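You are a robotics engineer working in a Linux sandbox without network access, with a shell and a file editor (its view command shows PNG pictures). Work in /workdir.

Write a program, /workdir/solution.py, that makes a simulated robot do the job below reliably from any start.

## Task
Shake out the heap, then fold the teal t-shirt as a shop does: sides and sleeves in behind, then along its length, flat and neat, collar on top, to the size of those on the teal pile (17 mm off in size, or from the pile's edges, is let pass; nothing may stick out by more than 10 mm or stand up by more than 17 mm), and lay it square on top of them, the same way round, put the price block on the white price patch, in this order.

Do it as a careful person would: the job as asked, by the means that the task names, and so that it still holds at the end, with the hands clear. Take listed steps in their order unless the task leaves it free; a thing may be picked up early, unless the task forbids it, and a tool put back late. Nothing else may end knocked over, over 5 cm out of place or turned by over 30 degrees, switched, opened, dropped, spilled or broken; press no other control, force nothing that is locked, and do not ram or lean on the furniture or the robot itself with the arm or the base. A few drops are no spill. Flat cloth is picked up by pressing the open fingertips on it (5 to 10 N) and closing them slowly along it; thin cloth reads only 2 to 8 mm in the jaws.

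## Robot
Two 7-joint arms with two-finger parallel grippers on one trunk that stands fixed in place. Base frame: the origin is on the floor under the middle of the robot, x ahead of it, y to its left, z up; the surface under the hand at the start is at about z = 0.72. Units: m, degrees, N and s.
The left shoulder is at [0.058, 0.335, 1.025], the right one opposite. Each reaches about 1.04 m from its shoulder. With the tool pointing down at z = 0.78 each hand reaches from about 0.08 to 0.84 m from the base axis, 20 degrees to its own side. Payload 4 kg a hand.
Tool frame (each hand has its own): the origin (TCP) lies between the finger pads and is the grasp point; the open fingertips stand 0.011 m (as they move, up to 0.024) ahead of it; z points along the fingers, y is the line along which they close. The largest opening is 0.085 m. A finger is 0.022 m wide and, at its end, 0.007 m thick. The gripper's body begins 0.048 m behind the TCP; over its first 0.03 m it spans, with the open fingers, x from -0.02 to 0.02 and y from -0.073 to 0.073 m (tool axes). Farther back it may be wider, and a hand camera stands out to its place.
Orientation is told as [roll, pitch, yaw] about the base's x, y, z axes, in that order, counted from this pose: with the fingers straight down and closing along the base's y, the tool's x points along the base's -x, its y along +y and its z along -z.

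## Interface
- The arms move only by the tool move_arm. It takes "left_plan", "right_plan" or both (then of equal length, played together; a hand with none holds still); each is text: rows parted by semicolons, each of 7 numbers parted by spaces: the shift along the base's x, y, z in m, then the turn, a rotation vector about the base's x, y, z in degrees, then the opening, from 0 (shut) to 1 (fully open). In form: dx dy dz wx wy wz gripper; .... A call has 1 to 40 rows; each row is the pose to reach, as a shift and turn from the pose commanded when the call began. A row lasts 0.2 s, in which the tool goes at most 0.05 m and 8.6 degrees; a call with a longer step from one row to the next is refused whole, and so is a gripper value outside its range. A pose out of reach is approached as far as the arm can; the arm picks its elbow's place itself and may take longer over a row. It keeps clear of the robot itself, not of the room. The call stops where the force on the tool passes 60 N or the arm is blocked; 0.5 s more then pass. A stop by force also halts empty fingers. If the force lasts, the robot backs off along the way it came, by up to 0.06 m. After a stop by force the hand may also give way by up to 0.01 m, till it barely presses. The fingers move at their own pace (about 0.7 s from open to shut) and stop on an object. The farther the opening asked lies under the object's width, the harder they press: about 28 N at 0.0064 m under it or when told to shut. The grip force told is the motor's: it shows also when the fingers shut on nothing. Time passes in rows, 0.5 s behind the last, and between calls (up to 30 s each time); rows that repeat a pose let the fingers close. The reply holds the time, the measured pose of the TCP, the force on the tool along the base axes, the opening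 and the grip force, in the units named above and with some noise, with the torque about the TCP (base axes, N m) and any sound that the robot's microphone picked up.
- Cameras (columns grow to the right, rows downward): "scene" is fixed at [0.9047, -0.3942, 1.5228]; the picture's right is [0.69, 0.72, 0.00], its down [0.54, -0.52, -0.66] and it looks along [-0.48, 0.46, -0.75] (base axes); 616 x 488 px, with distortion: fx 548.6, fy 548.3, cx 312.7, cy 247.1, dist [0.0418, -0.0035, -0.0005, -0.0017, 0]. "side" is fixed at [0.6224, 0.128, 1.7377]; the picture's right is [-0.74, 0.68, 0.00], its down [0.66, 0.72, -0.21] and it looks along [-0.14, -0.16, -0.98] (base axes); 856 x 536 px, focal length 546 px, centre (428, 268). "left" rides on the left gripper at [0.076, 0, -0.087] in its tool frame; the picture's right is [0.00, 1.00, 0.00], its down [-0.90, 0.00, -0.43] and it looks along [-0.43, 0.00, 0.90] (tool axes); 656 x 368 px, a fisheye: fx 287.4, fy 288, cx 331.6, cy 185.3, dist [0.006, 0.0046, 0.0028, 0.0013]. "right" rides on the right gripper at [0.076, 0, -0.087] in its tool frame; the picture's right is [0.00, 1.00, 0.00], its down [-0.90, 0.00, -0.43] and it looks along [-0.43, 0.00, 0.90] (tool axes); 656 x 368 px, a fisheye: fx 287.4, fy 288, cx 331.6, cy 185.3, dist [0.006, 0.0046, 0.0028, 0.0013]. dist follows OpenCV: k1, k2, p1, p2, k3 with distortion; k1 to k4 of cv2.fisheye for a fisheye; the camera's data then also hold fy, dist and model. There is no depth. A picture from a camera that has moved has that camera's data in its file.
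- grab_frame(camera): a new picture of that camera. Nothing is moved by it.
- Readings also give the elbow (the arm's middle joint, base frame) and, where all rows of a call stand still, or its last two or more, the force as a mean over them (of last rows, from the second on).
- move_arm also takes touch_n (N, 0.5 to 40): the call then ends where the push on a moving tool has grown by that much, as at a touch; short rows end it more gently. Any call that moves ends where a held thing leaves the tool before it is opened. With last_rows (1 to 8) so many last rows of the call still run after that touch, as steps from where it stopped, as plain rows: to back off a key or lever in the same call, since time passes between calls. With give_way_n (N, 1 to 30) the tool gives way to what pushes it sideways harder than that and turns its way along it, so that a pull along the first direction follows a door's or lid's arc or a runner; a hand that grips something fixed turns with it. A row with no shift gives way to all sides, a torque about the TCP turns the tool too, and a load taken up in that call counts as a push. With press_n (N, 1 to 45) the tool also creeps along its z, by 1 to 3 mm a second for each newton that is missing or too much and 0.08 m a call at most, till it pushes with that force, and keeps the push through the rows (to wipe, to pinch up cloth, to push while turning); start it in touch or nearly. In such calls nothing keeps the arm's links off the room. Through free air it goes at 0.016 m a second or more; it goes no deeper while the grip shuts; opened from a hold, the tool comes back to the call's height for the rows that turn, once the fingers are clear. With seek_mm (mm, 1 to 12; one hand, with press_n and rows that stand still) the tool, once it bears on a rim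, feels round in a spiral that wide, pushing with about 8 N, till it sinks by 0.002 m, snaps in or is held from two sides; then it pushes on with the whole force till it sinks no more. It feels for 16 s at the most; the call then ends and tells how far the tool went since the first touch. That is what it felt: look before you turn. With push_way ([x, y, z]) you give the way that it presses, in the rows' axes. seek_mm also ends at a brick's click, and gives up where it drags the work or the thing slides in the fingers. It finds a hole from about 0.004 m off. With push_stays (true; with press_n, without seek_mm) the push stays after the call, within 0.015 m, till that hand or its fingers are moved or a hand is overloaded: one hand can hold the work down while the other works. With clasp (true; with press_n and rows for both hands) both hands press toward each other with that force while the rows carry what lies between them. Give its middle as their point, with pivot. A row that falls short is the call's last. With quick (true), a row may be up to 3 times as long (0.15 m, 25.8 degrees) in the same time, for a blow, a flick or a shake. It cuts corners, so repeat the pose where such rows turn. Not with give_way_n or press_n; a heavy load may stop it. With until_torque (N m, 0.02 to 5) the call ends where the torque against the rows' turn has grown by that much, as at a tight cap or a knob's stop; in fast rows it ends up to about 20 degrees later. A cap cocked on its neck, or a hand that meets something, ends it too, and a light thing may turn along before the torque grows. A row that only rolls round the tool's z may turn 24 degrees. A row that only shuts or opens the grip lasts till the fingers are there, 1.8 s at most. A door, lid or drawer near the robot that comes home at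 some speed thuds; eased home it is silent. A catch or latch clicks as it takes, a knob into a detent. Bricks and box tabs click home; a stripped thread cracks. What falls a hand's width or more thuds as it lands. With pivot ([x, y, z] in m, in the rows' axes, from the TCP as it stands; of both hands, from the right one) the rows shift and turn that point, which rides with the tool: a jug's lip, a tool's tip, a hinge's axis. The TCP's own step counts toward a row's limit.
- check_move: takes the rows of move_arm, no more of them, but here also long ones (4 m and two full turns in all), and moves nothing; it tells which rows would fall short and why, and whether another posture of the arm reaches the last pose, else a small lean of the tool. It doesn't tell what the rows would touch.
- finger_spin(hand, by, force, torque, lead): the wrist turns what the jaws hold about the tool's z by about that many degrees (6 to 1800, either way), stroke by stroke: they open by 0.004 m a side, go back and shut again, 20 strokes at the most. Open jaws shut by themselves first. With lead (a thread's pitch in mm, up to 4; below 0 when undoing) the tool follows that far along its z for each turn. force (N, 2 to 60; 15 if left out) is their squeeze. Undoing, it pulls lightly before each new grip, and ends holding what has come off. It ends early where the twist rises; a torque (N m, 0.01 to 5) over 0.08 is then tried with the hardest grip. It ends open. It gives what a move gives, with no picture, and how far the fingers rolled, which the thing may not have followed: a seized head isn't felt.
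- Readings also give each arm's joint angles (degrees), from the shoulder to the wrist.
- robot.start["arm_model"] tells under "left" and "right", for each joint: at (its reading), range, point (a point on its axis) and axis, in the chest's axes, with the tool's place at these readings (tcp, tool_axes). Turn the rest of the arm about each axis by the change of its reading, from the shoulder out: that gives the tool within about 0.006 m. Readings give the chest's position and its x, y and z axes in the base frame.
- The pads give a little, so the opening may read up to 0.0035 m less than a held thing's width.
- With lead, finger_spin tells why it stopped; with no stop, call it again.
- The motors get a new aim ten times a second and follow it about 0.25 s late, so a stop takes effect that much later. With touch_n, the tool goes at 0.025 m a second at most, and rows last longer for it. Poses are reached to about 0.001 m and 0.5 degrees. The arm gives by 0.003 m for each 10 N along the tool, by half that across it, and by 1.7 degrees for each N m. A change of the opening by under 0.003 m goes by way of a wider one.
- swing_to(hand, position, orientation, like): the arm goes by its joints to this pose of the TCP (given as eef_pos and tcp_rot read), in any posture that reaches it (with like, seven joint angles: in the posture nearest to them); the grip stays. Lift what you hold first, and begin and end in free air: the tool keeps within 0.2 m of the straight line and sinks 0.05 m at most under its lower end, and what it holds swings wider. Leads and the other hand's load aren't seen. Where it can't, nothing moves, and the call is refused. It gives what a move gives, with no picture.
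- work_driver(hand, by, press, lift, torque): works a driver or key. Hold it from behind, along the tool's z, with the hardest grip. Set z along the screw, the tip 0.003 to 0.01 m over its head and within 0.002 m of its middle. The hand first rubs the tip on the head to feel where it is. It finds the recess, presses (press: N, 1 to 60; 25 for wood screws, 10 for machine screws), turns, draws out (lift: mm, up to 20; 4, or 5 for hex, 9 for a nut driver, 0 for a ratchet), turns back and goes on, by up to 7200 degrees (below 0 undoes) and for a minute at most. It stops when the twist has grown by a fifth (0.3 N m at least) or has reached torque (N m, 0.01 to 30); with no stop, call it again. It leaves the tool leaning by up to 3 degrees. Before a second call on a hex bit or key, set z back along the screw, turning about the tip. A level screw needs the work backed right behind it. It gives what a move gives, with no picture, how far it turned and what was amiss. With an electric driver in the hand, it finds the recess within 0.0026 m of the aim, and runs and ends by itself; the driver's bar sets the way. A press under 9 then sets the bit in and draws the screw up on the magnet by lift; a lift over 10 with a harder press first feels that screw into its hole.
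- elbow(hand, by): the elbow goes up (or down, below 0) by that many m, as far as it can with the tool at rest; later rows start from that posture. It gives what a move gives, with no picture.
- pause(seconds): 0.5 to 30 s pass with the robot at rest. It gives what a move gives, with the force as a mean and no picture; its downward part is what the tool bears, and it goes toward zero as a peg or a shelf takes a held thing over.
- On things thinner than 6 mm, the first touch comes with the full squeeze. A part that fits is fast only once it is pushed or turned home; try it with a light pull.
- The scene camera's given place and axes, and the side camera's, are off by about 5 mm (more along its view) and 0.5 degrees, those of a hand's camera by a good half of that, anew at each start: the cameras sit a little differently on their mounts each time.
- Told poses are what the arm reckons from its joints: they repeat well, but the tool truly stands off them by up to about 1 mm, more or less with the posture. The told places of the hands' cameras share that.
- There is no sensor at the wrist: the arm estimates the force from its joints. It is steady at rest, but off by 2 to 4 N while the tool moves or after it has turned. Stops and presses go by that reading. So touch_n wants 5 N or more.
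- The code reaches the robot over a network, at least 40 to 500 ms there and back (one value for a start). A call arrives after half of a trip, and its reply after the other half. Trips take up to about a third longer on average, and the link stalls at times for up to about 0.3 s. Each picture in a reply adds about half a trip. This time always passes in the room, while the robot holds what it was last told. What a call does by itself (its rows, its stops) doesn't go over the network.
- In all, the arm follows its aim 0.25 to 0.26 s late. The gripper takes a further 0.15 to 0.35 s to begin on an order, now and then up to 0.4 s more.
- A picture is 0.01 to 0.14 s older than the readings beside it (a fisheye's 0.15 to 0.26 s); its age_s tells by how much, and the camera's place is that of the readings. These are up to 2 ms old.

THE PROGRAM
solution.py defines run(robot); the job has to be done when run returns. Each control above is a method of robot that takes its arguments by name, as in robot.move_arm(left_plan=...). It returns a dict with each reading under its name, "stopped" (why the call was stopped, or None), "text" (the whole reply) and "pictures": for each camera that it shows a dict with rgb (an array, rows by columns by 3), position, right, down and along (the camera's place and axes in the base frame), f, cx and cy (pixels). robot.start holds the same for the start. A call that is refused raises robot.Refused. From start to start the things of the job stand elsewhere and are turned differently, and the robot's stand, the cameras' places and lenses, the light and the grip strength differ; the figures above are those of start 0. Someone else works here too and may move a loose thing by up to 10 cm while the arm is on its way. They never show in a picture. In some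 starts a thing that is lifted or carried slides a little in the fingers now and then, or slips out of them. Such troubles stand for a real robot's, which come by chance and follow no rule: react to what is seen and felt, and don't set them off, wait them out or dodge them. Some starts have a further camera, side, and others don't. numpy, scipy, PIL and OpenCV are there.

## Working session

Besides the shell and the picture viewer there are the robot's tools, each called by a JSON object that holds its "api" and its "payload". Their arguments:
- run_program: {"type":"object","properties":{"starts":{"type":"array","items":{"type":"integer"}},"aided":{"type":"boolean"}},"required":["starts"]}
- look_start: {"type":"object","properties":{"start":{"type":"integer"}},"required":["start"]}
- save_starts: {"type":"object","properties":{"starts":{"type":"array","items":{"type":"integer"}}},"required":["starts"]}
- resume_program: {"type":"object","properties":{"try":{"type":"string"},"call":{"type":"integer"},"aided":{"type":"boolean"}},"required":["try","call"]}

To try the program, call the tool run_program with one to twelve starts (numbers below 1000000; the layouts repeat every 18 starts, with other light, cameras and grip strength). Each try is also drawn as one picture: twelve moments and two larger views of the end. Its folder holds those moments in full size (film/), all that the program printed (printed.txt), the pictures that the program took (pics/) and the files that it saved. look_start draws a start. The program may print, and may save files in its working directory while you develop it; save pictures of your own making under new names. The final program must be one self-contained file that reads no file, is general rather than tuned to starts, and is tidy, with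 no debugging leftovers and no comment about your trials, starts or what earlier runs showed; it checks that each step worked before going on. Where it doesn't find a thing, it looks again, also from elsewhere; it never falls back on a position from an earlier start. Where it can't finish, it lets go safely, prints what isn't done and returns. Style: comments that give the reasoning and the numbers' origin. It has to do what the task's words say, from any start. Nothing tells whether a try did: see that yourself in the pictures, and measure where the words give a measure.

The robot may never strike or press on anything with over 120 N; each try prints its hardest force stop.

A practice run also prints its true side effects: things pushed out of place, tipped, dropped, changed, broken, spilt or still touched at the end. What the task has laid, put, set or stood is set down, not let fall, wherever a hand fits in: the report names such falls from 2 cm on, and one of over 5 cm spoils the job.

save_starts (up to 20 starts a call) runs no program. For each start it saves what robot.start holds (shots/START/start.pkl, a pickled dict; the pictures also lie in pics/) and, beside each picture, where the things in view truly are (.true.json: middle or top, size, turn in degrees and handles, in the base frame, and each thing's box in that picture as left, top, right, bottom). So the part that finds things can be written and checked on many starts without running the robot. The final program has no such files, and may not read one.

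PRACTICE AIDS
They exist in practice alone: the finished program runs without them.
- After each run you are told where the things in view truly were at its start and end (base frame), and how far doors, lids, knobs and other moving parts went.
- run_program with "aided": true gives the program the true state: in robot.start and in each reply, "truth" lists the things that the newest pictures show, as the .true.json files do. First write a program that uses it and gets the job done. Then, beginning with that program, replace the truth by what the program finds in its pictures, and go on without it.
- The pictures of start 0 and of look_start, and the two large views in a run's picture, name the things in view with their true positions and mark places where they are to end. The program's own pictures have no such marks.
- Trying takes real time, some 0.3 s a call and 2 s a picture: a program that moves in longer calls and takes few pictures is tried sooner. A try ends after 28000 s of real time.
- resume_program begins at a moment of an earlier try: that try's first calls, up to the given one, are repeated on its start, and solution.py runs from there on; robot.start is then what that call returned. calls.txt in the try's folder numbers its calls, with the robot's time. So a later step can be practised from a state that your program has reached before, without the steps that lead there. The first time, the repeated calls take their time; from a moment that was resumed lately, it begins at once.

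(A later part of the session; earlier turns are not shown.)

```bash
cd /workdir; cat src/d_fold.py src/e_lay.py
```

```text
def tuck(arms, side, shoulder, hem, pull=0.01):
    """Folds one side in behind, along the line through a place at the shoulder and one at the hem."""
    angle = bearing(shoulder - hem)
    outward = heading(angle + 90 * side)

    def at(out, height, opening=0.0, **pace):
        return {"left": reach("left", above(shoulder + out * outward, height), opening, 30, angle - 8),
                "right": reach("right", above(hem + out * outward, height), opening, 40 if side > 0 else 30, angle + 12), **pace}

    arms.move({"left": at(0, 0.2, 0.42)["left"], "right": tips_at(above((hem[0], 0), 0.18), tool(5, 25), 0.42)})
    grips = {"left": (shoulder, at(0, 0)["left"][1]), "right": (hem, at(0, 0)["right"][1])}
    pinch(arms, grips, dwell=3)
    thin = {h: grips[h] for h in HANDS if arms.width(h) < 0.0025}
    note("tuck", [round(arms.width(h) * 1000, 1) for h in HANDS])  # DEV
    if thin:
        unpinch(arms, thin, 0.42)
        pinch(arms, thin, 0.5, dwell=5)
        note("again", [round(arms.width(h) * 1000, 1) for h in HANDS])  # DEV
    arms.move(at(-0.03, 0.06), at(-0.11, 0.15), at(-0.18, 0.17))
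    arms.move(at(-0.16, 0.135), at(pull - 0.08, 0.055), at(pull - 0.025, 0.03), at(pull - 0.012, 0.012), speed=0.15)
    arms.check_hold(*HANDS)
    arms.move(at(pull - 0.008, 0.012, 0.25), at(pull - 0.003, 0.012, 0.25, rows=3), at(pull + 0.025, 0.014, 0.25, rows=3),
              at(pull + 0.025, 0.1, 0.25), {"left": at(0, 0.2, 1.0)["left"], "right": tips_at(above((hem[0], -0.05), 0.2), tool(5, 25), 1.0)})


STATIONS = (0.35, 0.045)
STRIP_WIDTHS = np.array([0.163, 0.178])


def see_front(arms, pile, hands=HANDS):
    cloth = see_shirt(arms, pile, hands)
    if not cloth or cloth.print_share < 0.6:
        raise Setback("the shirt no longer lies print up")
    report(cloth)  # DEV
    return cloth


def fold_sides(arms, cloth, pile):
    """Tucks in the left side, then the right one, whose line is measured off from the first fold."""
    body, _ = cloth.body()
    report(cloth)  # DEV
    tuck(arms, 1, *body.world(np.transpose([STATIONS, STRIP_WIDTHS / 2 - (0.005, 0.009)])))
    cloth = see_front(arms, pile)
    body = Frame(cloth.print_place, body.angle)
    body = Frame(body.world((body.local(cloth.rim)[:, 0].max() - SHIRT_LENGTH, 0)), body.angle)
    first = np.array([cloth.edges(body, ahead)[0] for ahead in STATIONS])
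    note("first", first.round(3))  # DEV
    if np.abs(first - STRIP_WIDTHS / 2).max() > 0.025:
        raise Setback("the left side has not gone in")
    tuck(arms, -1, *body.world(np.transpose([STATIONS, first - STRIP_WIDTHS + 0.005])))


def see_strip(arms, pile):
    """The shirt with both sides in, seen by the camera that also measures the pile."""
    strip = see_front(arms, pile, ("right", "left"))
    body, length = strip.body()
    widths = strip.widths(body, np.arange(0.04, 0.37, 0.02))
    if length < 0.40 or widths.min() < 0.145 or widths.max() > 0.195:
        raise Setback("the sides are not folded in evenly")
    return strip


def abreast(frame, half, ahead, z, pitch, opening=0.0, leans=(16, 16)):
    """Poses for both hands side by side on a line across a frame, the jaws closing along it."""
    poses = {}
    for hand, least in zip(HANDS, leans):
        point = np.append(frame.world((ahead, SIDE[hand] * half)), z)
        choices = [tips_at(point, tool(frame.angle + 90, -SIDE[hand] * (least + more), bank=-min(pitch + more, 75)), opening)
                   for more in range(30)]
        poses[hand] = min(choices, key=lambda pose: max(wrist_distance(hand, pose), REACH))
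        if wrist_distance(hand, poses[hand]) > REACH + 0.02:
            raise Setback("a place is out of the %s arm's reach" % hand)
    return poses


def stereo_pair(arms, place):
    """Two pictures of a place from above, 0.1 m apart, by the right hand's camera."""
    pictures = []
    for aside in (0.06, -0.04):
        arms.move({"right": tips_at([place[0] - 0.11, max(place[1], -0.27) + aside, 1.03], tool(0, 23), 1.0),
                   "left": aside_pose("left")})
        pictures.append(arms.look("right"))
    return pictures


class Pile:
    """The pile of folded shirts: its frame (from its middle toward the collar), its size and its top."""

    def __init__(self, arms):
        self.top = TABLE + 0.05
        self.locate(arms)
        spot = self.frame.world((-0.04, 0))
        arms.move({"right": tips_at([*spot, self.top + 0.03], tool(0, 15), 0.3)})
        arms.move({"right": arms.shifted("right", -0.06 * UP)}, speed=0.015, touch_n=6)
        if not arms.last["stopped"]:
            raise Setback("the pile is not to be felt where it is seen")
        self.top = arms.tips("right")[2]
        note("top", self.top)  # DEV
        arms.move({"right": arms.shifted("right", 0.1 * UP)})

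    def locate(self, arms):
        for place in ([0.60, -0.21, 1.08], [0.66, -0.05, 1.1], [0.55, -0.3, 1.14]):
            arms.move({"right": tips_at(place, tool(0, 23), 1.0), "left": aside_pose("left")})
            found = pile_outline([arms.look("right")], self.top - 0.015)
            found = found and pile_outline(stereo_pair(arms, found[0].origin), self.top - 0.015)
            if found:
                self.frame, self.size = found
                note("pile", self.frame.origin.round(3), round(self.frame.angle, 1), self.size.round(3))  # DEV
                return
        raise Setback("the pile is not to be seen")

    def clear(self, arms):
        """Takes the shirt off the pile again; lifted by its neck, it falls open."""
        fetch(arms, self.frame.world((self.size[0] / 2 - 0.03, 0)))
        self.locate(arms)

    def hides(self, picture, z):
        """The part of the map at a height that the pile covers, as a camera sees it."""
        corners = self.frame.world((self.size / 2 + 0.012) * [(1, 1), (1, -1), (-1, -1), (-1, 1)])
        eye = np.asarray(picture["position"])
        shadow = eye[:2] + (corners - eye[:2]) * (eye[2] - z) / (eye[2] - self.top)
        return hull(np.vstack([corners, shadow]))


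def cross_line(strip, pile):
    body, _ = strip.body()
    stations = np.linspace(0.18, 0.36, 10)
    slope, offset = np.polyfit(stations, [strip.edges(body, x).mean() for x in stations], 1)
    middle = Frame(body.world((0, offset)), body.angle + np.degrees(slope))
    fold = Frame(middle.world((middle.local(strip.rim)[:, 0].max() - pile.size[0] - 0.002, 0)), middle.angle)
    half = np.ptp(strip.edges(fold, 0)) / 2 - 0.04
    note("fold", fold.origin.round(3), round(fold.angle, 1), round(half, 3))  # DEV
    return fold, half


PINCH_LEANS, CARRY_LEANS = (26, 14), (42, 16)


def pinch_across(arms, pile):
    for _ in range(3):
        fold, half = cross_line(see_strip(arms, pile), pile)
        grips = abreast(fold, half, 0, TABLE, 0, leans=PINCH_LEANS)
        arms.move({"right": rest_pose("right")}, abreast(fold, half + 0.06, -0.06, TABLE + 0.2, 0, 0.65, PINCH_LEANS))
        pinch(arms, {h: (fold.world((0, SIDE[h] * half)), grips[h][1]) for h in HANDS}, 0.65, dwell=4)
        note("cross", [round(arms.width(h) * 1000, 1) for h in HANDS])  # DEV
        if min(arms.width(h) for h in HANDS) > 0.0042:
            return fold, half
        unpinch(arms, HANDS, 0.65)
    raise Setback("the pinch does not take the sides that lie underneath")


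def fold_onto_pile(arms, fold, half, pile):
    peel = ((0.02, 0.05, 5), (0.1, 0.10, 30), (0.2, 0.17, 45), (0.22, 0.24, 55), (0.2, 0.31, 55))
    arms.move(*(abreast(fold, half, x, TABLE + z, pitch, leans=PINCH_LEANS) for x, z, pitch in peel), speed=0.15)
    arms.check_hold(*HANDS)
    near = Frame(pile.frame.world((0.003 - pile.size[0] / 2, 0)), pile.frame.angle)

    def at(x, z, pitch, opening=0.0, **pace):
        return {**abreast(near, half, x, pile.top + z, pitch, opening, CARRY_LEANS), **pace}

    arms.move(at(0.225, 0.26, 68), at(0.225, 0.245, 68, rows=3))
    arms.check_hold(*HANDS)
    arms.move(at(0.22, 0.195, 64), at(0.13, 0.10, 48), at(0.04, 0.035, 45), at(0.014, 0.008, 45), speed=0.15)
    arms.move(at(0.011, 0.013, 45, 0.3, rows=2), at(0.008, 0.016, 45, 0.3, rows=2), at(-0.03, 0.018, 45, 0.3, rows=4),
              at(-0.045, 0.12, 45, 0.3), {"left": reach("left", np.array([0.62, 0.05, 0.97]), 1.0, 50)})
    arms.swing("left", rest_pose("left"))


def pat(arms, pile, places):
    """Presses the folded shirt flat at these places of the pile's frame."""
    steps = []
    for place in map(pile.frame.world, places):
        axes = reach("right", np.append(place, pile.top), 0.15, 15, pile.frame.angle, -10)[1]
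        steps += [{"right": tips_at([*place, pile.top + z], axes, 0.15)} for z in (0.06, 0.02, 0.005, 0.005, 0.06)]
    arms.move(*steps)


def nudge(arms, pile, flares):
    """Pushes the folded shirt's sides back over the pile's edges, at each (place along the pile, side)."""
    steps = []
    for ahead, side in flares:
        def at(out, z):
            return np.append(pile.frame.world((ahead, side * (pile.size[1] / 2 + out))), pile.top + z)

        axes = reach("right", at(0.04, 0), 0.0, 15, pile.frame.angle, 8 if side > 0 else -36)[1]
        path = ((0.033, 0.07, 1), (0.033, 0.006, 2), (0.033, 0.006, 1), (0, 0.006, 4), (0, 0.006, 2), (0.03, 0.006, 2), (0.03, 0.07, 1))
        steps += [{"right": tips_at(at(out, z), axes), "rows": rows} for out, z, rows in path]
    arms.move(*steps)


class Packet:
    """The folded shirt on the pile, as a pair of pictures shows it; all places are in the pile's frame."""

    def __init__(self, pictures, pile):
        views = [sample(p, level(MAP, pile.top + 0.012)) for p in pictures]
        grid = patch_of(pile.frame, *pile.size)
        parts = [teal_parts(view) for view in views]
        if not all(parts):
            raise Setback("the pile is not to be seen")
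        masks = [max(part, key=lambda mask: at_places(mask * 1.0, grid).sum()) for part in parts]
        self.cloth = Cloth(views[0], masks[0] & masks[1])
        self.rim, self.half = pile.frame.local(self.cloth.rim), pile.size / 2 + 0.002
        self.overhang = np.array([self.rim.max(0), -self.rim.min(0)]) - self.half
        heights = ndimage.median_filter(relief(pictures, grid, pile.top + np.arange(-0.01, 0.07, 0.001))[::3, ::3], 7)
        places = pile.frame.local(grid[::3, ::3])
        inner = np.all(np.abs(places) < self.half - 0.025, -1) & (places[..., 0] < 0.065)
        self.places, self.heights = places[inner], heights[inner] - pile.top
        self.covers = self.cloth.print_share > 0.75 and np.percentile(self.heights, 3) > 0.007
        note("packet", (self.overhang * 1000).round().tolist(), (np.percentile(self.heights, [0, 3, 50, 97, 100]) * 1000).round(), round(self.cloth.print_share, 2), self.flares(), np.round(self.humps(), 3).tolist())  # DEV

    def flares(self):
        """Where a side reaches more than 7 mm past the pile, as (place along the pile, side)."""
        found = []
        for side in (1, -1):
            out = side * self.rim[:, 1] - self.half[1]
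            if out.max() > 0.007:
                found += [(ahead, side) for ahead in (-0.08, -0.03, 0.02, 0.07)
                          if np.any(out[np.abs(self.rim[:, 0] - ahead) < 0.025] > 0.004)]
        return found

    def humps(self):
        """Places, 35 mm apart at least, that stand more than 8 mm over the usual level of the top."""
        found = []
        for i in np.argsort(-self.heights)[:np.sum(self.heights > np.median(self.heights) + 0.008)]:
            if all(np.linalg.norm(self.places[i] - place) > 0.035 for place in found):
                found.append(self.places[i])
        return found

    def fault(self):
        if not self.covers:
            return "the shirt does not cover the pile with its front"
        if self.overhang.max() > 0.010 or self.overhang.sum(0).max() > 0.017:
            return "the shirt reaches %.0f mm past the pile" % (1000 * self.overhang.max())
        if np.ptp(np.percentile(self.heights, (50, 97))) > 0.015:
            return "a part of the shirt stands up"
        return None


def finish(arms, pile):
    """Squares the shirt up and pats it flat, looking it over each time; returns what is still amiss, or None."""
    packet = Packet(stereo_pair(arms, pile.frame.origin), pile)
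    places = [(s * x, s * 0.055) for s in (1, -1) for x in (-0.08, -0.025, 0.025, 0.075)] + [(-0.02, 0), (0.04, 0)]
    for _ in range(4):
        if not packet.covers or not (places or packet.flares()):
            break
        nudge(arms, pile, packet.flares())
        pat(arms, pile, places)
        packet = Packet(stereo_pair(arms, pile.frame.origin), pile)
        places = packet.humps()
    return packet.fault()
```

```bash
cd /workdir; cat src/f_block.py src/y_main.py src/z_dev.py
```

```text
def search(arms, finder, views):
    """Looks for a thing from one (hand, place) after another."""
    for hand, place in views:
        arms.move({hand: tips_at(place, tool(0, 20), 1.0), OTHER[hand]: aside_pose(OTHER[hand])})
        frame = finder(arms.look(hand))
        if frame:
            note("label", finder.__name__, frame.origin.round(3), round(frame.angle))  # DEV
            return frame
    return None


def find_block(arms, near=None):
    """The hand on the block's side, and the block's frame as that hand sees it from right above."""
    views = [("left", [0.57, 0.25, 1.1]), ("right", [0.57, -0.15, 1.1]), ("left", [0.48, 0.33, 1.0]),
             ("right", [0.5, 0.0, 1.0]), ("right", [0.52, -0.22, 0.95]), ("left", [0.68, 0.2, 1.05])]
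    for _ in range(6):
        if near is None:
            block = search(arms, block_in, views)
        else:
            hand = "left" if near[1] > 0.1 else "right"
            block = search(arms, block_in, [(hand, [near[0] - 0.06, np.clip(near[1], -0.3, 0.34), 0.92])])
            if block and np.linalg.norm(block.origin - near) < 0.03:
                return hand, block
        near = block.origin if block else None
    raise Setback("the price block is not to be seen")


def move_block(arms, hand, block, goal, floors=(0.0, 0.0)):
    """Carries the block low over the table and sets it down by touch, its long side along the goal's frame."""
    across, lean = (0, -10) if hand == "left" else (90, 15)
    width = BLOCK_SIZE[1 if hand == "left" else 0]

    def at(frame, height, opening):
        return {hand: (above(frame.origin, BLOCK_HEIGHT + height), tool(wrap(frame.angle + 90, 180) - 90 + across, lean), opening)}

    arms.move(at(block, 0.09, 1.0), at(block, floors[0] + 0.025, 1.0))
    arms.move(at(block, floors[0], 1.0), touch_n=8)
    if not arms.last["stopped"]:
        arms.move(at(block, floors[0], 0.0))
    if abs(arms.width(hand) - width) < 0.006:
        clear = max(floors) + 0.009
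        try:
            arms.move(at(block, clear, 0.0), at(goal, clear, 0.0), speed=0.15)
            arms.move(at(goal, floors[1] - 0.004, 0.0), speed=0.012, touch_n=6)
        except Setback as reason:
            print("Setback:", reason)
    arms.move({hand: arms.shifted(hand, opening=1.0)}, {hand: arms.shifted(hand, 0.12 * UP, 1.0)})


def park_block(arms, picture):
    """Moves the block to the near left corner if the picture shows it where the shirt will be spread."""
    block = white_label(picture, TABLE + BLOCK_HEIGHT, BLOCK_SIZE)
    if not block or block.origin[1] < 0.1 or block.origin[1] > 0.32 and block.origin[0] < 0.63:
        return False
    move_block(arms, *find_block(arms, block.origin), Frame((0.55, 0.37), 90))
    return True


def place_block(arms, pile):
    """The left hand brings the block to the table's middle, the right one from there to the patch."""
    board = pile.frame.world((-0.17, 0))
    views = [("right", [board[0] - 0.05, max(board[1], -0.27) + aside, z]) for aside, z in ((0.02, 0.98), (0.1, 1.0), (0.0, 1.1))]
    near, patch = None, None
    for _ in range(8):
        hand, block = find_block(arms, near)
        goal, floors = Frame((0.58, 0.03), 90), (0.0, 0.0)
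        if hand == "right":
            goal = patch = search(arms, patch_in, views) or patch
            if not patch:
                raise Setback("the price patch is not to be seen")
            if np.linalg.norm(block.origin - patch.origin) < 0.01 and abs(wrap(block.angle - patch.angle, 180)) < 15:
                return
            floors = (BOARD if pile.frame.local(block.origin)[1] < 0.11 else 0.0, BOARD)
        move_block(arms, hand, block, goal, floors)
        near = goal.origin
    raise Setback("the price block does not come to stand on its patch")


def let_go(arms):
    """After a setback the hands rise and part; one that still holds the shirt lays it down in the middle."""
    keeper = max((h for h in HANDS if arms.opening[h] == 0 and arms.holds(h)), key=lambda h: arms.tips(h)[2], default=None)
    opening = {h: 0.0 if h == keeper else 0.6 for h in HANDS}
    apart = {h: np.array([0.68, 0.05 + 0.18 * SIDE[h], 1.05]) for h in HANDS}
    rise = {h: np.clip(apart[h] - arms.tips(h), (0, -0.12, 0), (0, 0.12, 0.15)) for h in HANDS}
    arms.move({h: arms.shifted(h, 0.01 * UP, opening[h]) for h in HANDS},
              {h: arms.shifted(h, rise[h], opening[h]) for h in HANDS},
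              {h: reach(h, apart[h], opening[h], 40) for h in HANDS})
    withdraw(arms)
    if keeper:
        arms.move({OTHER[keeper]: aside_pose(OTHER[keeper])})
        lay_in_middle(arms, keeper)


def persist(arms, step, tries):
    """Runs a step, and anew after each setback, with the hands made free first."""
    for attempt in range(tries):
        try:
            if attempt:
                let_go(arms)
            return step()
        except (Setback, arms.robot.Refused) as reason:
            print("Setback:", reason)
    raise GiveUp("%d tries have failed" % tries)


def stack_shirt(arms, pile):
    """Spreads, folds and stacks the shirt, anew while it turns out badly and time is left."""
    while True:
        fold_sides(arms, shake_out(arms, pile), pile)
        pile.locate(arms)
        fold_onto_pile(arms, *pinch_across(arms, pile), pile)
        fault = finish(arms, pile)
        if not fault:
            return
        if arms.last["t"] > LAST_REDO:
            print("Not done well:", fault)
            return
        print("Folding anew:", fault)
        pile.clear(arms)


def main(robot):
    arms = Arms(robot)
    undone = "the shirt is not folded onto the pile, and the price block is not on its patch"
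    try:
        persist(arms, lambda: withdraw(arms), 3)
        pile = persist(arms, lambda: Pile(arms), 3)
        persist(arms, lambda: stack_shirt(arms, pile), 20)
        undone = "the price block is not on its patch"
        persist(arms, lambda: place_block(arms, pile), 3)
        undone = "the hands are not back at rest"
        persist(arms, lambda: arms.move({h: rest_pose(h) for h in HANDS}), 3)
    except GiveUp as reason:
        print("Not done: %s (%s)" % (undone, reason))
        with contextlib.suppress(Setback, robot.Refused):
            let_go(arms)


import time, builtins, os
T0 = time.time()
def note(*a):
    with open('log.txt','a') as f: builtins.print(*a,file=f)
def print(*a):
    note('PRINT',*a); builtins.print(*a)
def variant(robot,n):
    if 'VARIANT' in os.environ: return int(os.environ['VARIANT'])%n
    return int(round(robot.start['left_eef_pos'][0]*1e4)+round(robot.start['right_eef_pos'][1]*1e4))%n
class Spy:
    def __init__(s,robot): s.r=robot; s.start=robot.start; s.Refused=robot.Refused; s.n=0
    def __getattr__(s,name):
        f=getattr(s.r,name)
        def call(**k):
            import traceback
            who='/'.join(fr.name for fr in traceback.extract_stack()[:-1] if fr.name in globals() and fr.name not in ('run','main'))
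            r=f(**k); s.n+=1
            if name=='grab_frame':
                t=[o for o in r.get('truth') or [] if o['name']=='teal t-shirt']
                note('#%d look %s %s'%(s.n,k['camera'],who),*[(o['own_corners'],'neck',o['neck'],'top',o['top_z'],'open',o['lies_open'],'centre',o['centre'],'corners',o['corners']) for o in t])
            elif name!='check_move':
                note('#%d %s %s real %.0f t %.1f'%(s.n,name[:5],who,time.time()-T0,r['t']),'STOP '+str(r['stopped']) if r['stopped'] else '',
                  *['| %s %s w%.1f g%.0f F%s'%(h[0],np.round(r[h+'_eef_pos'],3).tolist(),r[h+'_width']*1e3,r[h+'_gripper_force'],np.round(r[h+'_force']).astype(int).tolist()) for h in HANDS],'@',*[(r[h+'_elbow'],r[h+'_joint angles']) for h in HANDS])
                if r['stopped']: note(r['text'][:300])
            return r
        return call
def run(robot):
    import traceback,warnings; warnings.simplefilter('ignore')
    try: main(Spy(robot))
    except Exception as e: note(traceback.format_exc()); builtins.print('ERR',repr(e)[:200])
def report(c):
    try:
        fr,L=c.body(); note('body',round(c.print_share,2),fr.origin.round(3),round(fr.angle,1),round(L,3),fr.local(c.print_place).round(3)[0],[(c.edges(fr,x)*1000).round().astype(int).tolist() for x in (0.04,0.1,0.18,0.27,0.355)])
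    except Setback as e: note('body',e)
```

```bash
cd /workdir; ls runs/037_start22*; grep -n "place_block" runs/037_start22*/log.txt | cut -c1-230 | head -70; cat dev/patch.py; cat dev/mock.py
```

```text
calls.txt
film
film.png
log.txt
pics
printed.txt
solution.py
195:#151 move_ persist/place_block/find_block/search real 2454 t 369.5  | l [0.577, 0.249, 1.114] w85.1 g0 F[-2, 1, 0] | r [0.606, -0.209, 1.095] w85.1 g0 F[0, 0, -1] @ ([0.1658, 0.312, 1.4319], [12.7, 14.7, 2.4, 80.1, 3.3, 65.9, 
196:#152 pause persist/place_block/find_block/search real 2454 t 370.6  | l [0.577, 0.25, 1.114] w85.1 g0 F[-2, 1, 1] | r [0.606, -0.209, 1.095] w85.1 g0 F[0, 0, 0] @ ([0.165, 0.312, 1.4319], [12.5, 14.7, 2.4, 80.1, 3.2, 65.9, -10
197:#153 look left persist/place_block/find_block/search ([[0.833, -0.178, 0.779], [0.853, -0.257, 0.775], [0.796, -0.172, 0.788], [0.837, -0.221, 0.776]], 'neck', [0.88, -0.236, 0.772], 'top', 0.802, 'open', 0.29, 'centre', [0.76
199:#154 move_ persist/place_block/find_block/search real 2458 t 372.9  | l [0.526, 0.34, 0.934] w85.1 g0 F[-1, 2, 1] | r [0.605, -0.209, 1.094] w85.1 g0 F[0, 0, -1] @ ([0.1799, 0.336, 1.4281], [-0.1, 16.6, 2.3, 113.8, -3.2, 29.5,
200:#155 pause persist/place_block/find_block/search real 2459 t 373.9  | l [0.527, 0.34, 0.934] w85.1 g0 F[-1, 2, 1] | r [0.605, -0.209, 1.094] w85.1 g0 F[0, 0, 0] @ ([0.1811, 0.3348, 1.428], [0.1, 16.6, 2.4, 113.7, -3.1, 29.6, 4
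201:#156 look left persist/place_block/find_block/search ([[0.833, -0.178, 0.779], [0.853, -0.257, 0.775], [0.796, -0.172, 0.788], [0.837, -0.221, 0.776]], 'neck', [0.88, -0.236, 0.772], 'top', 0.802, 'open', 0.29, 'centre', [0.76
203:#157 move_ persist/place_block/move_block real 2464 t 377.8  | l [0.58, 0.358, 0.775] w85.1 g0 F[0, 1, 0] | r [0.605, -0.209, 1.094] w85.1 g0 F[0, 0, 0] @ ([0.3711, 0.3569, 1.3071], [-3.9, 48.0, -11.1, 89.9, 25.8, 46.3, 67.8])
204:#158 move_ persist/place_block/move_block real 2465 t 379.3  | l [0.58, 0.358, 0.75] w85.1 g0 F[1, -1, 1] | r [0.605, -0.209, 1.094] w85.1 g0 F[0, 0, 0] @ ([0.3828, 0.3552, 1.2939], [-3.4, 50.4, -10.3, 90.5, 26.6, 43.4, 66.6])
205:#159 move_ persist/place_block/move_block real 2466 t 380.8  | l [0.58, 0.358, 0.75] w30.0 g20 F[1, -1, 1] | r [0.605, -0.209, 1.094] w85.1 g0 F[0, 0, 0] @ ([0.382, 0.3571, 1.2949], [-3.9, 50.3, -10.5, 90.7, 26.5, 43.0, 67.0])
206:#160 move_ persist/place_block/move_block real 2470 t 383.8  | l [0.58, 0.029, 0.76] w30.0 g20 F[1, 0, 1] | r [0.605, -0.209, 1.094] w85.1 g0 F[0, 0, 0] @ ([0.384, 0.1558, 1.2301], [29.0, 61.0, -11.9, 62.1, 20.7, 65.0, 44.5]) 
207:#161 move_ persist/place_block/move_block real 2471 t 385.0 STOP stopped in row 3 (left hand): the force on the tool changed by as much as was asked; the commanded pose now lies on the row's line, as far along as the tool got 
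218:#162 move_ persist/place_block/move_block real 2474 t 387.9  | l [0.58, 0.03, 0.878] w85.1 g0 F[-1, 1, 1] | r [0.605, -0.209, 1.094] w85.1 g0 F[0, 0, 0] @ ([0.356, 0.174, 1.2798], [28.8, 52.9, -13.2, 56.2, 18.9, 78.6, 47.7]) (
219:#163 move_ persist/place_block/find_block/search real 2477 t 391.7  | l [0.566, 0.334, 1.055] w85.1 g0 F[-3, 1, 0] | r [0.527, 0.03, 0.934] w85.1 g0 F[0, -1, -1] @ ([0.137, 0.333, 1.4381], [1.7, 10.5, 3.2, 98.7, -1.9, 45.5, 2.
220:#164 pause persist/place_block/find_block/search real 2478 t 392.8  | l [0.566, 0.334, 1.055] w85.1 g0 F[-2, 1, 0] | r [0.527, 0.03, 0.934] w85.1 g0 F[0, -1, -1] @ ([0.138, 0.333, 1.438], [1.7, 10.6, 3.2, 98.7, -1.9, 45.5, 2.6
221:#165 look right persist/place_block/find_block/search ([[0.833, -0.178, 0.779], [0.853, -0.257, 0.775], [0.796, -0.172, 0.788], [0.837, -0.221, 0.776]], 'neck', [0.88, -0.236, 0.772], 'top', 0.802, 'open', 0.29, 'centre', [0.7
223:#166 move_ persist/place_block/search real 2483 t 395.9  | l [0.565, 0.336, 1.055] w85.1 g0 F[-2, 0, 1] | r [0.551, -0.229, 0.994] w85.1 g0 F[-1, 0, 0] @ ([0.1359, 0.333, 1.439], [1.4, 10.4, 3.2, 98.9, -2.0, 45.5, 2.9]) ([0.16
224:#167 pause persist/place_block/search real 2484 t 397.0  | l [0.565, 0.336, 1.055] w85.1 g0 F[-2, 0, 1] | r [0.551, -0.229, 0.994] w85.1 g0 F[-1, 0, 0] @ ([0.1359, 0.333, 1.439], [1.5, 10.4, 3.2, 98.9, -2.0, 45.5, 2.9]) ([0.16
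225:#168 look right persist/place_block/search ([[0.833, -0.178, 0.779], [0.853, -0.257, 0.775], [0.796, -0.172, 0.788], [0.837, -0.221, 0.776]], 'neck', [0.88, -0.236, 0.772], 'top', 0.802, 'open', 0.29, 'centre', [0.763, -0.227,
227:#169 move_ persist/place_block/move_block real 2488 t 400.5  | l [0.565, 0.335, 1.055] w85.1 g0 F[-3, 1, 1] | r [0.579, 0.024, 0.776] w85.1 g0 F[1, 1, -1] @ ([0.1359, 0.333, 1.439], [1.5, 10.4, 3.2, 98.9, -2.0, 45.5, 2.8]) ([0
228:#170 move_ persist/place_block/move_block real 2489 t 402.1  | l [0.565, 0.336, 1.055] w85.1 g0 F[-3, 1, 0] | r [0.579, 0.024, 0.749] w85.1 g0 F[0, -1, 1] @ ([0.1359, 0.333, 1.439], [1.5, 10.4, 3.2, 98.9, -2.0, 45.5, 2.8]) ([0
229:#171 move_ persist/place_block/move_block real 2492 t 404.7  | l [0.565, 0.335, 1.055] w85.1 g0 F[-2, 1, 0] | r [0.58, 0.024, 0.751] w50.1 g20 F[-1, -2, 4] @ ([0.1359, 0.333, 1.439], [1.5, 10.4, 3.2, 98.9, -2.0, 45.5, 2.8]) ([
230:#172 move_ persist/place_block/move_block real 2503 t 407.5 STOP stopped in row 10 (right hand): the held thing left the tool; the commanded pose is now the measured one | l [0.565, 0.336, 1.055] w85.1 g0 F[-1, 0, 1] | r [0.57
241:#173 move_ persist/place_block/move_block real 2505 t 408.4 STOP stopped in row 1 (right hand): the force on the tool changed by as much as was asked; the commanded pose now lies on the row's line, as far along as the tool got
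252:#174 move_ persist/place_block/move_block real 2511 t 411.8  | l [0.565, 0.335, 1.055] w85.1 g0 F[-1, 0, 1] | r [0.573, -0.203, 0.913] w84.8 g0 F[0, 0, 0] @ ([0.138, 0.3328, 1.4382], [1.8, 10.6, 3.3, 98.5, -1.5, 46.1, 2.1]) ([
253:#175 move_ persist/place_block/find_block/search real 2512 t 413.0  | l [0.565, 0.335, 1.055] w85.1 g0 F[-2, 0, 1] | r [0.53, -0.243, 0.934] w84.8 g0 F[-1, 1, 1] @ ([0.138, 0.3328, 1.4382], [1.8, 10.6, 3.3, 98.5, -1.5, 46.1, 2
254:#176 pause persist/place_block/find_block/search real 2513 t 414.1  | l [0.565, 0.335, 1.055] w85.1 g0 F[-2, 1, 2] | r [0.53, -0.243, 0.934] w84.8 g0 F[-1, 0, 1] @ ([0.138, 0.3328, 1.4382], [1.8, 10.6, 3.3, 98.5, -1.5, 46.1, 2
255:#177 look right persist/place_block/find_block/search ([[0.826, -0.207, 0.779], [0.866, -0.28, 0.775], [0.789, -0.21, 0.788], [0.84, -0.247, 0.776]], 'neck', [0.887, -0.25, 0.772], 'top', 0.802, 'open', 0.29, 'centre', [0.771,
256:#178 move_ persist/place_block/find_block/search real 2516 t 416.1  | l [0.577, 0.25, 1.114] w85.1 g0 F[-1, 0, 1] | r [0.605, -0.21, 1.095] w84.8 g0 F[0, 0, 1] @ ([0.1643, 0.3137, 1.4319], [11.9, 14.5, 1.3, 80.6, 3.8, 65.3, -1
257:#179 pause persist/place_block/find_block/search real 2517 t 417.2  | l [0.577, 0.25, 1.114] w85.1 g0 F[-2, 1, 1] | r [0.605, -0.21, 1.094] w84.8 g0 F[0, 1, 1] @ ([0.1643, 0.3137, 1.4319], [11.7, 14.5, 1.2, 80.6, 3.6, 65.3, -1
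258:#180 look left persist/place_block/find_block/search ([[0.826, -0.207, 0.779], [0.866, -0.28, 0.775], [0.789, -0.21, 0.788], [0.84, -0.247, 0.776]], 'neck', [0.887, -0.25, 0.772], 'top', 0.802, 'open', 0.29, 'centre', [0.771, 
259:#181 move_ persist/place_block/find_block/search real 2521 t 419.1  | l [0.566, 0.335, 1.055] w85.1 g0 F[-3, 1, 1] | r [0.576, -0.151, 1.114] w84.8 g0 F[1, 0, 0] @ ([0.1371, 0.333, 1.439], [1.5, 10.4, 3.0, 98.8, -1.6, 45.6, 2.
260:#182 pause persist/place_block/find_block/search real 2522 t 420.2  | l [0.566, 0.335, 1.054] w85.1 g0 F[-2, 1, 1] | r [0.576, -0.15, 1.114] w84.8 g0 F[1, 0, 0] @ ([0.1369, 0.3332, 1.438], [1.6, 10.5, 3.0, 98.9, -1.5, 45.5, 2.
261:#183 look right persist/place_block/find_block/search ([[0.826, -0.207, 0.779], [0.866, -0.28, 0.775], [0.789, -0.21, 0.788], [0.84, -0.247, 0.776]], 'neck', [0.887, -0.25, 0.772], 'top', 0.802, 'open', 0.29, 'centre', [0.771,
262:#184 move_ persist/place_block/find_block/search real 2526 t 422.7  | l [0.486, 0.33, 1.014] w85.1 g0 F[-1, 1, 1] | r [0.606, -0.208, 1.095] w84.8 g0 F[0, 0, 0] @ ([0.099, 0.334, 1.4439], [2.2, 5.2, 2.6, 110.9, -0.3, 44.0, 0.5
263:#185 pause persist/place_block/find_block/search real 2527 t 423.8  | l [0.486, 0.33, 1.014] w85.1 g0 F[-1, 1, 0] | r [0.606, -0.208, 1.095] w84.8 g0 F[0, 0, 0] @ ([0.099, 0.334, 1.4439], [2.2, 5.2, 2.6, 110.9, -0.3, 44.0, 0.5
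264:#186 look left persist/place_block/find_block/search ([[0.826, -0.207, 0.779], [0.866, -0.28, 0.775], [0.789, -0.21, 0.788], [0.84, -0.247, 0.776]], 'neck', [0.887, -0.25, 0.772], 'top', 0.802, 'open', 0.29, 'centre', [0.771, 
265:#187 move_ persist/place_block/find_block/search real 2532 t 427.1  | l [0.566, 0.335, 1.054] w85.1 g0 F[-2, 2, 1] | r [0.507, -0.001, 1.015] w84.8 g0 F[0, 1, 0] @ ([0.1381, 0.3331, 1.438], [1.5, 10.6, 2.9, 98.7, -1.5, 45.6, 2
266:#188 pause persist/place_block/find_block/search real 2533 t 428.2  | l [0.566, 0.335, 1.054] w85.1 g0 F[-2, 2, 1] | r [0.507, -0.001, 1.014] w84.8 g0 F[0, 1, 1] @ ([0.1381, 0.3331, 1.438], [1.5, 10.6, 2.9, 98.7, -1.5, 45.6, 2
267:#189 look right persist/place_block/find_block/search ([[0.826, -0.207, 0.779], [0.866, -0.28, 0.775], [0.789, -0.21, 0.788], [0.84, -0.247, 0.776]], 'neck', [0.887, -0.25, 0.772], 'top', 0.802, 'open', 0.29, 'centre', [0.771,
268:#190 move_ persist/place_block/find_block/search real 2538 t 431.1  | l [0.565, 0.335, 1.055] w85.1 g0 F[-1, 0, 1] | r [0.526, -0.218, 0.963] w84.8 g0 F[0, -1, 0] @ ([0.1362, 0.3341, 1.4391], [1.3, 10.4, 2.9, 98.9, -2.0, 45.5,
269:#191 pause persist/place_block/find_block/search real 2540 t 432.2  | l [0.565, 0.335, 1.055] w85.1 g0 F[-1, 1, 1] | r [0.526, -0.218, 0.963] w84.8 g0 F[0, -1, 0] @ ([0.1362, 0.3341, 1.4391], [1.3, 10.4, 2.9, 98.9, -2.0, 45.5,
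270:#192 look right persist/place_block/find_block/search ([[0.826, -0.207, 0.779], [0.866, -0.28, 0.775], [0.789, -0.21, 0.788], [0.84, -0.247, 0.776]], 'neck', [0.887, -0.25, 0.772], 'top', 0.802, 'open', 0.29, 'centre', [0.771,
271:#193 move_ persist/place_block/find_block/search real 2544 t 435.2  | l [0.686, 0.2, 1.063] w85.1 g0 F[-2, 1, 1] | r [0.606, -0.21, 1.094] w84.8 g0 F[0, 1, 2] @ ([0.278, 0.2761, 1.3801], [15.3, 32.3, 2.6, 62.4, 3.7, 66.2, -14.
272:#194 pause persist/place_block/find_block/search real 2545 t 436.3  | l [0.686, 0.2, 1.064] w85.1 g0 F[-2, 1, 1] | r [0.606, -0.21, 1.094] w84.8 g0 F[0, 1, 2] @ ([0.278, 0.2761, 1.3801], [15.3, 32.3, 2.6, 62.4, 3.7, 66.2, -14.
273:#195 look left persist/place_block/find_block/search ([[0.826, -0.207, 0.779], [0.866, -0.28, 0.775], [0.789, -0.21, 0.788], [0.84, -0.247, 0.776]], 'neck', [0.887, -0.25, 0.772], 'top', 0.802, 'open', 0.29, 'centre', [0.771, 
274:#196 move_ persist/place_block/find_block/search real 2550 t 438.9  | l [0.578, 0.25, 1.114] w85.1 g0 F[-1, 1, 2] | r [0.605, -0.209, 1.095] w84.8 g0 F[-1, 0, 1] @ ([0.166, 0.313, 1.432], [12.2, 14.7, 2.1, 80.2, 3.1, 65.6, -11
275:#197 pause persist/place_block/find_block/search real 2551 t 439.9  | l [0.578, 0.25, 1.114] w85.1 g0 F[-1, 1, 2] | r [0.605, -0.209, 1.094] w84.8 g0 F[-1, 1, 1] @ ([0.166, 0.313, 1.432], [12.2, 14.7, 2.1, 80.2, 3.1, 65.5, -11
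276:#198 look left persist/place_block/find_block/search ([[0.826, -0.207, 0.779], [0.866, -0.28, 0.775], [0.789, -0.21, 0.788], [0.84, -0.247, 0.776]], 'neck', [0.887, -0.25, 0.772], 'top', 0.802, 'open', 0.29, 'centre', [0.771, 
277:#199 move_ persist/place_block/find_block/search real 2555 t 442.0  | l [0.565, 0.335, 1.056] w85.1 g0 F[-1, 1, 1] | r [0.577, -0.15, 1.114] w84.8 g0 F[0, -1, 0] @ ([0.136, 0.333, 1.4391], [2.1, 10.4, 3.9, 98.8, -2.2, 45.8, 2.
278:#200 pause persist/place_block/find_block/search real 2556 t 443.1  | l [0.565, 0.335, 1.055] w85.1 g0 F[-2, 0, 1] | r [0.577, -0.15, 1.115] w84.8 g0 F[0, -1, 0] @ ([0.1371, 0.3319, 1.4391], [2.2, 10.4, 3.9, 98.7, -2.0, 45.8, 
279:#201 look right persist/place_block/find_block/search ([[0.826, -0.207, 0.779], [0.866, -0.28, 0.775], [0.789, -0.21, 0.788], [0.84, -0.247, 0.776]], 'neck', [0.887, -0.25, 0.772], 'top', 0.802, 'open', 0.29, 'centre', [0.771,
280:#202 move_ persist/place_block/find_block/search real 2560 t 445.7  | l [0.487, 0.331, 1.013] w85.1 g0 F[-2, 0, 0] | r [0.605, -0.209, 1.094] w84.8 g0 F[0, 0, -2] @ ([0.1, 0.333, 1.4441], [3.2, 5.4, 3.5, 110.9, 0.0, 43.9, 0.1]
281:#203 pause persist/place_block/find_block/search real 2561 t 446.8  | l [0.487, 0.33, 1.014] w85.1 g0 F[-2, 0, 0] | r [0.605, -0.209, 1.094] w84.8 g0 F[0, 0, -2] @ ([0.1, 0.333, 1.4441], [3.2, 5.3, 3.5, 110.9, 0.0, 44.0, 0.1])
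282:#204 look left persist/place_block/find_block/search ([[0.826, -0.207, 0.779], [0.866, -0.28, 0.775], [0.789, -0.21, 0.788], [0.84, -0.247, 0.776]], 'neck', [0.887, -0.25, 0.772], 'top', 0.802, 'open', 0.29, 'centre', [0.771, 
283:#205 move_ persist/place_block/find_block/search real 2566 t 449.7  | l [0.565, 0.336, 1.054] w85.1 g0 F[-1, 2, 1] | r [0.507, 0.001, 1.013] w84.8 g0 F[0, 0, 1] @ ([0.137, 0.333, 1.4388], [2.0, 10.4, 3.8, 99.0, -2.1, 45.5, 3.0
284:#206 pause persist/place_block/find_block/search real 2566 t 450.8  | l [0.565, 0.336, 1.054] w85.1 g0 F[0, 2, 1] | r [0.507, 0.001, 1.014] w84.8 g0 F[0, 0, 1] @ ([0.1359, 0.3331, 1.4388], [2.0, 10.4, 3.8, 99.1, -2.1, 45.4, 3.
285:#207 look right persist/place_block/find_block/search ([[0.826, -0.207, 0.779], [0.866, -0.28, 0.775], [0.789, -0.21, 0.788], [0.84, -0.247, 0.776]], 'neck', [0.887, -0.25, 0.772], 'top', 0.802, 'open', 0.29, 'centre', [0.771,
286:#208 move_ persist/place_block/find_block/search real 2570 t 453.1  | l [0.565, 0.335, 1.055] w85.1 g0 F[-2, 1, 1] | r [0.526, -0.221, 0.964] w84.8 g0 F[0, 0, 1] @ ([0.137, 0.332, 1.4379], [2.3, 10.5, 3.9, 98.8, -1.8, 45.6, 2.
287:#209 pause persist/place_block/find_block/search real 2572 t 454.1  | l [0.566, 0.335, 1.055] w85.1 g0 F[-1, 1, 1] | r [0.526, -0.22, 0.964] w84.8 g0 F[0, 0, 0] @ ([0.137, 0.3321, 1.4391], [2.3, 10.4, 3.9, 98.8, -1.7, 45.6, 2.
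288:#210 look right persist/place_block/find_block/search ([[0.826, -0.207, 0.779], [0.866, -0.28, 0.775], [0.789, -0.21, 0.788], [0.84, -0.247, 0.776]], 'neck', [0.887, -0.25, 0.772], 'top', 0.802, 'open', 0.29, 'centre', [0.771,
289:#211 move_ persist/place_block/find_block/search real 2577 t 457.1  | l [0.686, 0.201, 1.064] w85.1 g0 F[-1, 1, 1] | r [0.606, -0.209, 1.094] w84.8 g0 F[0, 0, 0] @ ([0.2781, 0.2758, 1.3809], [15.3, 32.2, 3.2, 62.4, 2.7, 66.3, 
290:#212 pause persist/place_block/find_block/search real 2578 t 458.2  | l [0.686, 0.201, 1.064] w85.1 g0 F[-1, 0, 0] | r [0.606, -0.209, 1.094] w84.8 g0 F[0, 0, 0] @ ([0.2781, 0.2758, 1.3809], [15.3, 32.2, 3.2, 62.4, 2.7, 66.3, 
291:#213 look left persist/place_block/find_block/search ([[0.826, -0.207, 0.779], [0.866, -0.28, 0.775], [0.789, -0.21, 0.788], [0.84, -0.247, 0.776]], 'neck', [0.887, -0.25, 0.772], 'top', 0.802, 'open', 0.29, 'centre', [0.771, 
292:#214 move_ persist/place_block/find_block/search real 2582 t 460.8  | l [0.577, 0.249, 1.113] w85.1 g0 F[-1, 1, 1] | r [0.605, -0.209, 1.094] w84.8 g0 F[0, 0, -1] @ ([0.164, 0.3111, 1.432], [13.5, 14.5, 3.0, 80.6, 3.6, 65.2, -
293:#215 pause persist/place_block/find_block/search real 2583 t 461.8  | l [0.577, 0.249, 1.113] w85.1 g0 F[-2, 1, 1] | r [0.605, -0.209, 1.094] w84.8 g0 F[0, 0, -1] @ ([0.164, 0.3111, 1.432], [13.5, 14.5, 3.0, 80.7, 3.6, 65.1, -
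294:#216 look left persist/place_block/find_block/search ([[0.826, -0.207, 0.779], [0.866, -0.28, 0.775], [0.789, -0.21, 0.788], [0.84, -0.247, 0.776]], 'neck', [0.887, -0.25, 0.772], 'top', 0.802, 'open', 0.29, 'centre', [0.771, 
295:#217 move_ persist/place_block/find_block/search real 2587 t 464.4  | l [0.566, 0.335, 1.054] w85.1 g0 F[-2, 0, 1] | r [0.577, -0.151, 1.114] w84.8 g0 F[-1, 0, 0] @ ([0.1381, 0.332, 1.4381], [2.6, 10.6, 4.6, 98.6, -2.6, 45.9, 
296:#218 pause persist/place_block/find_block/search real 2588 t 465.5  | l [0.566, 0.335, 1.054] w85.1 g0 F[-2, 0, 1] | r [0.577, -0.151, 1.114] w84.8 g0 F[0, 0, 0] @ ([0.1381, 0.332, 1.4381], [2.6, 10.6, 4.6, 98.6, -2.6, 45.9, 3
297:#219 look right persist/place_block/find_block/search ([[0.826, -0.207, 0.779], [0.866, -0.28, 0.775], [0.789, -0.21, 0.788], [0.84, -0.247, 0.776]], 'neck', [0.887, -0.25, 0.772], 'top', 0.802, 'open', 0.29, 'centre', [0.771,
298:#220 move_ persist/place_block/find_block/search real 2591 t 467.1  | l [0.486, 0.33, 1.014] w85.1 g0 F[-2, 0, 1] | r [0.605, -0.208, 1.095] w84.8 g0 F[-1, 0, 1] @ ([0.097, 0.333, 1.4439], [3.5, 5.0, 4.2, 111.3, -1.1, 43.6, 1.
import sys,os; sys.path.insert(0,'/workdir/dev')
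from cam import load
PX,PY,PA=map(float,os.environ.get('PILE','0.751,-0.254,1').split(','))
BX,BY,BA=map(float,os.environ.get('BLOCK','0.568,0.395,-64').split(','))
seq=iter(os.environ.get('SEQ','015_start1/pics/006,015_start1/pics/027,015_start0/pics/028,022_start0/pics/047,022_start0/pics/057,022_start0/pics/068').split(','))
def see_shirt(arms,pile,hands=HANDS):
    overview(arms,hands[0]); p=load('/workdir/runs/'+next(seq)+'_left.png'); col=sample(p,level(MAP,0.725))
    return Cloth(col,teal_parts(col,pile.hides(p,0.725)|(MAP[...,1]<-0.125))[0])
def pile_outline(p,z): return Frame((PX,PY),PA),np.array([0.226,0.184])
def lowest_tip(p,top): return top-[0,0,0.5]
def tip_in_depth(a,b,t): return t
blk=[Frame((BX,BY),BA)]
def white_label(p,z,size): return blk[0] if size[0]<0.06 else Frame((PX-0.18,PY),PA+90)
_mb=move_block
def move_block(arms,hand,block,goal,*a,**k):
    w=Arms.width; Arms.width=lambda s,h:0.03 if h=='left' else 0.05
    _mb(arms,hand,block,goal,*a,**k); Arms.width=w; blk[0]=goal
_mv=Arms.move
def mv(s,*a,**k):
    if 'touch_n' in k and k.get('speed')==0.015: a=({'right':s.shifted('right',-0.03*UP)},)
    _mv(s,*a,**k)
    if k.get('touch_n')==6: s.last['stopped']='touch'
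Arms.move=mv
def see_strip(arms,pile): return see_front(arms,pile,('right',))
class Packet:
    n=0; covers=True
    def __init__(s,*a): Packet.n+=1
    def flares(s): return [(a,sd) for sd in (1,-1) for a in (-0.08,-0.03,0.02,0.07)] if Packet.n==1 else []
    def humps(s): return [(0.06,-0.07),(-0.09,-0.07),(0.06,0.07)] if Packet.n==2 else []
    def fault(s): return None
_w=Arms.width
Arms.width=lambda s,h:max(_w(s,h),0.005)
import sys; sys.path.insert(0,'/workdir/dev')
from kin import *
import json,runpy,os
def spheres(h,q,w=0.5):
    p,R,P,A=fk(h,q); S=[]
    for a,b,r in ((P[1],P[3],0.05),(P[3],P[5],0.047),(P[5],p-0.11*R[:,2],0.044)):
        for t in np.linspace(0,1,12): S.append([*(a*(1-t)+b*t),r])
    for l,r in (([0.076,0,-0.1],0.028),([0.06,0.03,-0.17],0.02),([0.06,-0.03,-0.17],0.02),([0,0.04+0.013*w,-0.065],0.022),([0,-0.04-0.013*w,-0.065],0.022),([0,0.005+0.042*w,0.005],0.013),([0,-0.005-0.042*w,0.005],0.013),([0,0.015+0.04*w,-0.025],0.016),([0,-0.015-0.04*w,-0.025],0.016)):
        S.append([*(p+R@l),r])
    return np.array(S)
def gap(A,B): return (np.linalg.norm(A[:,None,:3]-B[None,:,:3],axis=2)-A[:,None,3]-B[None,:,3]).min()
class Mock:
    class Refused(Exception): pass
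    def __init__(s,n=3,verbose=False):
        s.start=pickle.load(open(f'/workdir/shots/{n}/start.pkl','rb')); s.start['truth']=json.load(open(f'/workdir/shots/{n}/pics/000_side.true.json'))['things']
        s.q={h:np.array(s.start[h+'_joint angles']) for h in HANDS}; s.g={h:1 for h in HANDS}; s.t=0; s.n=0; s.verbose=verbose
    def reply(s):
        s.n+=1; r=dict(s.start); r['t']=s.t
        for h in HANDS:
            p,R,P,A=fk(h,s.q[h]); r[h+'_eef_pos']=p.round(4).tolist(); r[h+'_tcp_rot']=Rot.from_matrix(R@R0.T).as_euler('xyz',degrees=True).round(1).tolist()
            r[h+'_joint angles']=s.q[h].round(1).tolist(); r[h+'_width']=max(0.003,s.g[h]*0.085); r[h+'_elbow']=P[3].round(3).tolist()
        return r
    def grab_frame(s,camera): return s.reply()
    def pause(s,seconds): s.t+=seconds; return s.reply()
    def elbow(s,hand,by): return s.reply()
    def swing_to(s,hand,position,orientation,like):
        s.q[hand]=solve(hand,like,np.array(position),rpy(*orientation)); s.t+=5; return s.reply()
    def move_arm(s,left_plan=None,right_plan=None,**kw):
        rows={h:np.array([[float(v) for v in r.split()] for r in t.split(';')]) for h,t in zip(HANDS,(left_plan,right_plan)) if t}
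        N=len(next(iter(rows.values()))); assert all(len(r)==N for r in rows.values()) and N<=40
        z={h:fk(h,s.q[h])[:2] for h in HANDS}; w={}; k=3 if kw.get('quick') else 1
        def note(key,v,lim):
            if v<lim: w[key]=round(float(min(w.get(key,9e9),v)),3)
        for i in range(N):
            for h,r in rows.items():
                pr=r[i-1] if i else np.zeros(7)
                assert np.linalg.norm(r[i,:3]-pr[:3])<=0.05*k and np.degrees((Rot.from_rotvec(r[i,3:6],degrees=True)*Rot.from_rotvec(pr[3:6],degrees=True).inv()).magnitude())<=8.6*k,'long step'
                p=z[h][0]+r[i,:3]; q=solve(h,s.q[h],p,Rot.from_rotvec(r[i,3:6],degrees=True).as_matrix()@z[h][1]); s.g[h]=r[i,6]
                note(h+' jump',-np.abs(q-s.q[h]).max(),-20*k); s.q[h]=q
                note(h+' short',-np.linalg.norm(fk(h,q)[0]-p),-0.002); lim=np.array(AM[h]['range']); m=np.minimum(q-lim[:,0],lim[:,1]-q)
                note(h+' joint%d'%(m.argmin()+1),m.min(),5)
            L,Rr=(spheres(h,s.q[h],s.g[h]) for h in HANDS)
            note('arms',gap(L,Rr),0.04); note('wall',(0.505-L[:,1]-L[:,3]).min(),0.03)
            note('post',(np.hypot(np.maximum(0,0.745-Rr[:,0]),np.maximum(0,Rr[:,1]+0.405))-Rr[:,3]).min(),0.03)
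        s.t+=0.2*N+0.5; s.trace=getattr(s,'trace',[])+['%d:%.1f/%.1f'%(s.n+1,s.g['left'],s.g['right'])]
        import traceback
        if w or s.verbose: builtins.print('call',s.n+1,[f'{f.name}:{f.lineno}' for f in traceback.extract_stack()[-5:-3]],'rows',N,w,{h:s.q[h].round().astype(int).tolist() for h in rows})
        return s.reply()
if __name__=='__main__':
    import warnings; warnings.simplefilter('ignore')
    os.makedirs('/tmp/mock',exist_ok=True); os.chdir('/tmp/mock'); open('log.txt','w'); m=Mock(int(sys.argv[1]) if len(sys.argv)>1 else 3)
    g={'__name__':'sol'}; exec(compile(open('/workdir/solution.py').read(),'solution.py','exec'),g)
    if os.environ.get("RESUME"):
        a=g["Arms"](m); [a.swing(h,g["rest_pose"](h)) for h in HANDS]; m.start=m.reply(); m.n=0; m.t=0
    if len(sys.argv)>2: exec(open(sys.argv[2]).read(),g)
    g.get('main',g['run'])(m); builtins.print('mock ok, t',m.t,'calls',m.n,*[t for i,t in enumerate(m.trace) if not i or t.split(':')[1]!=m.trace[i-1].split(':')[1]])
```

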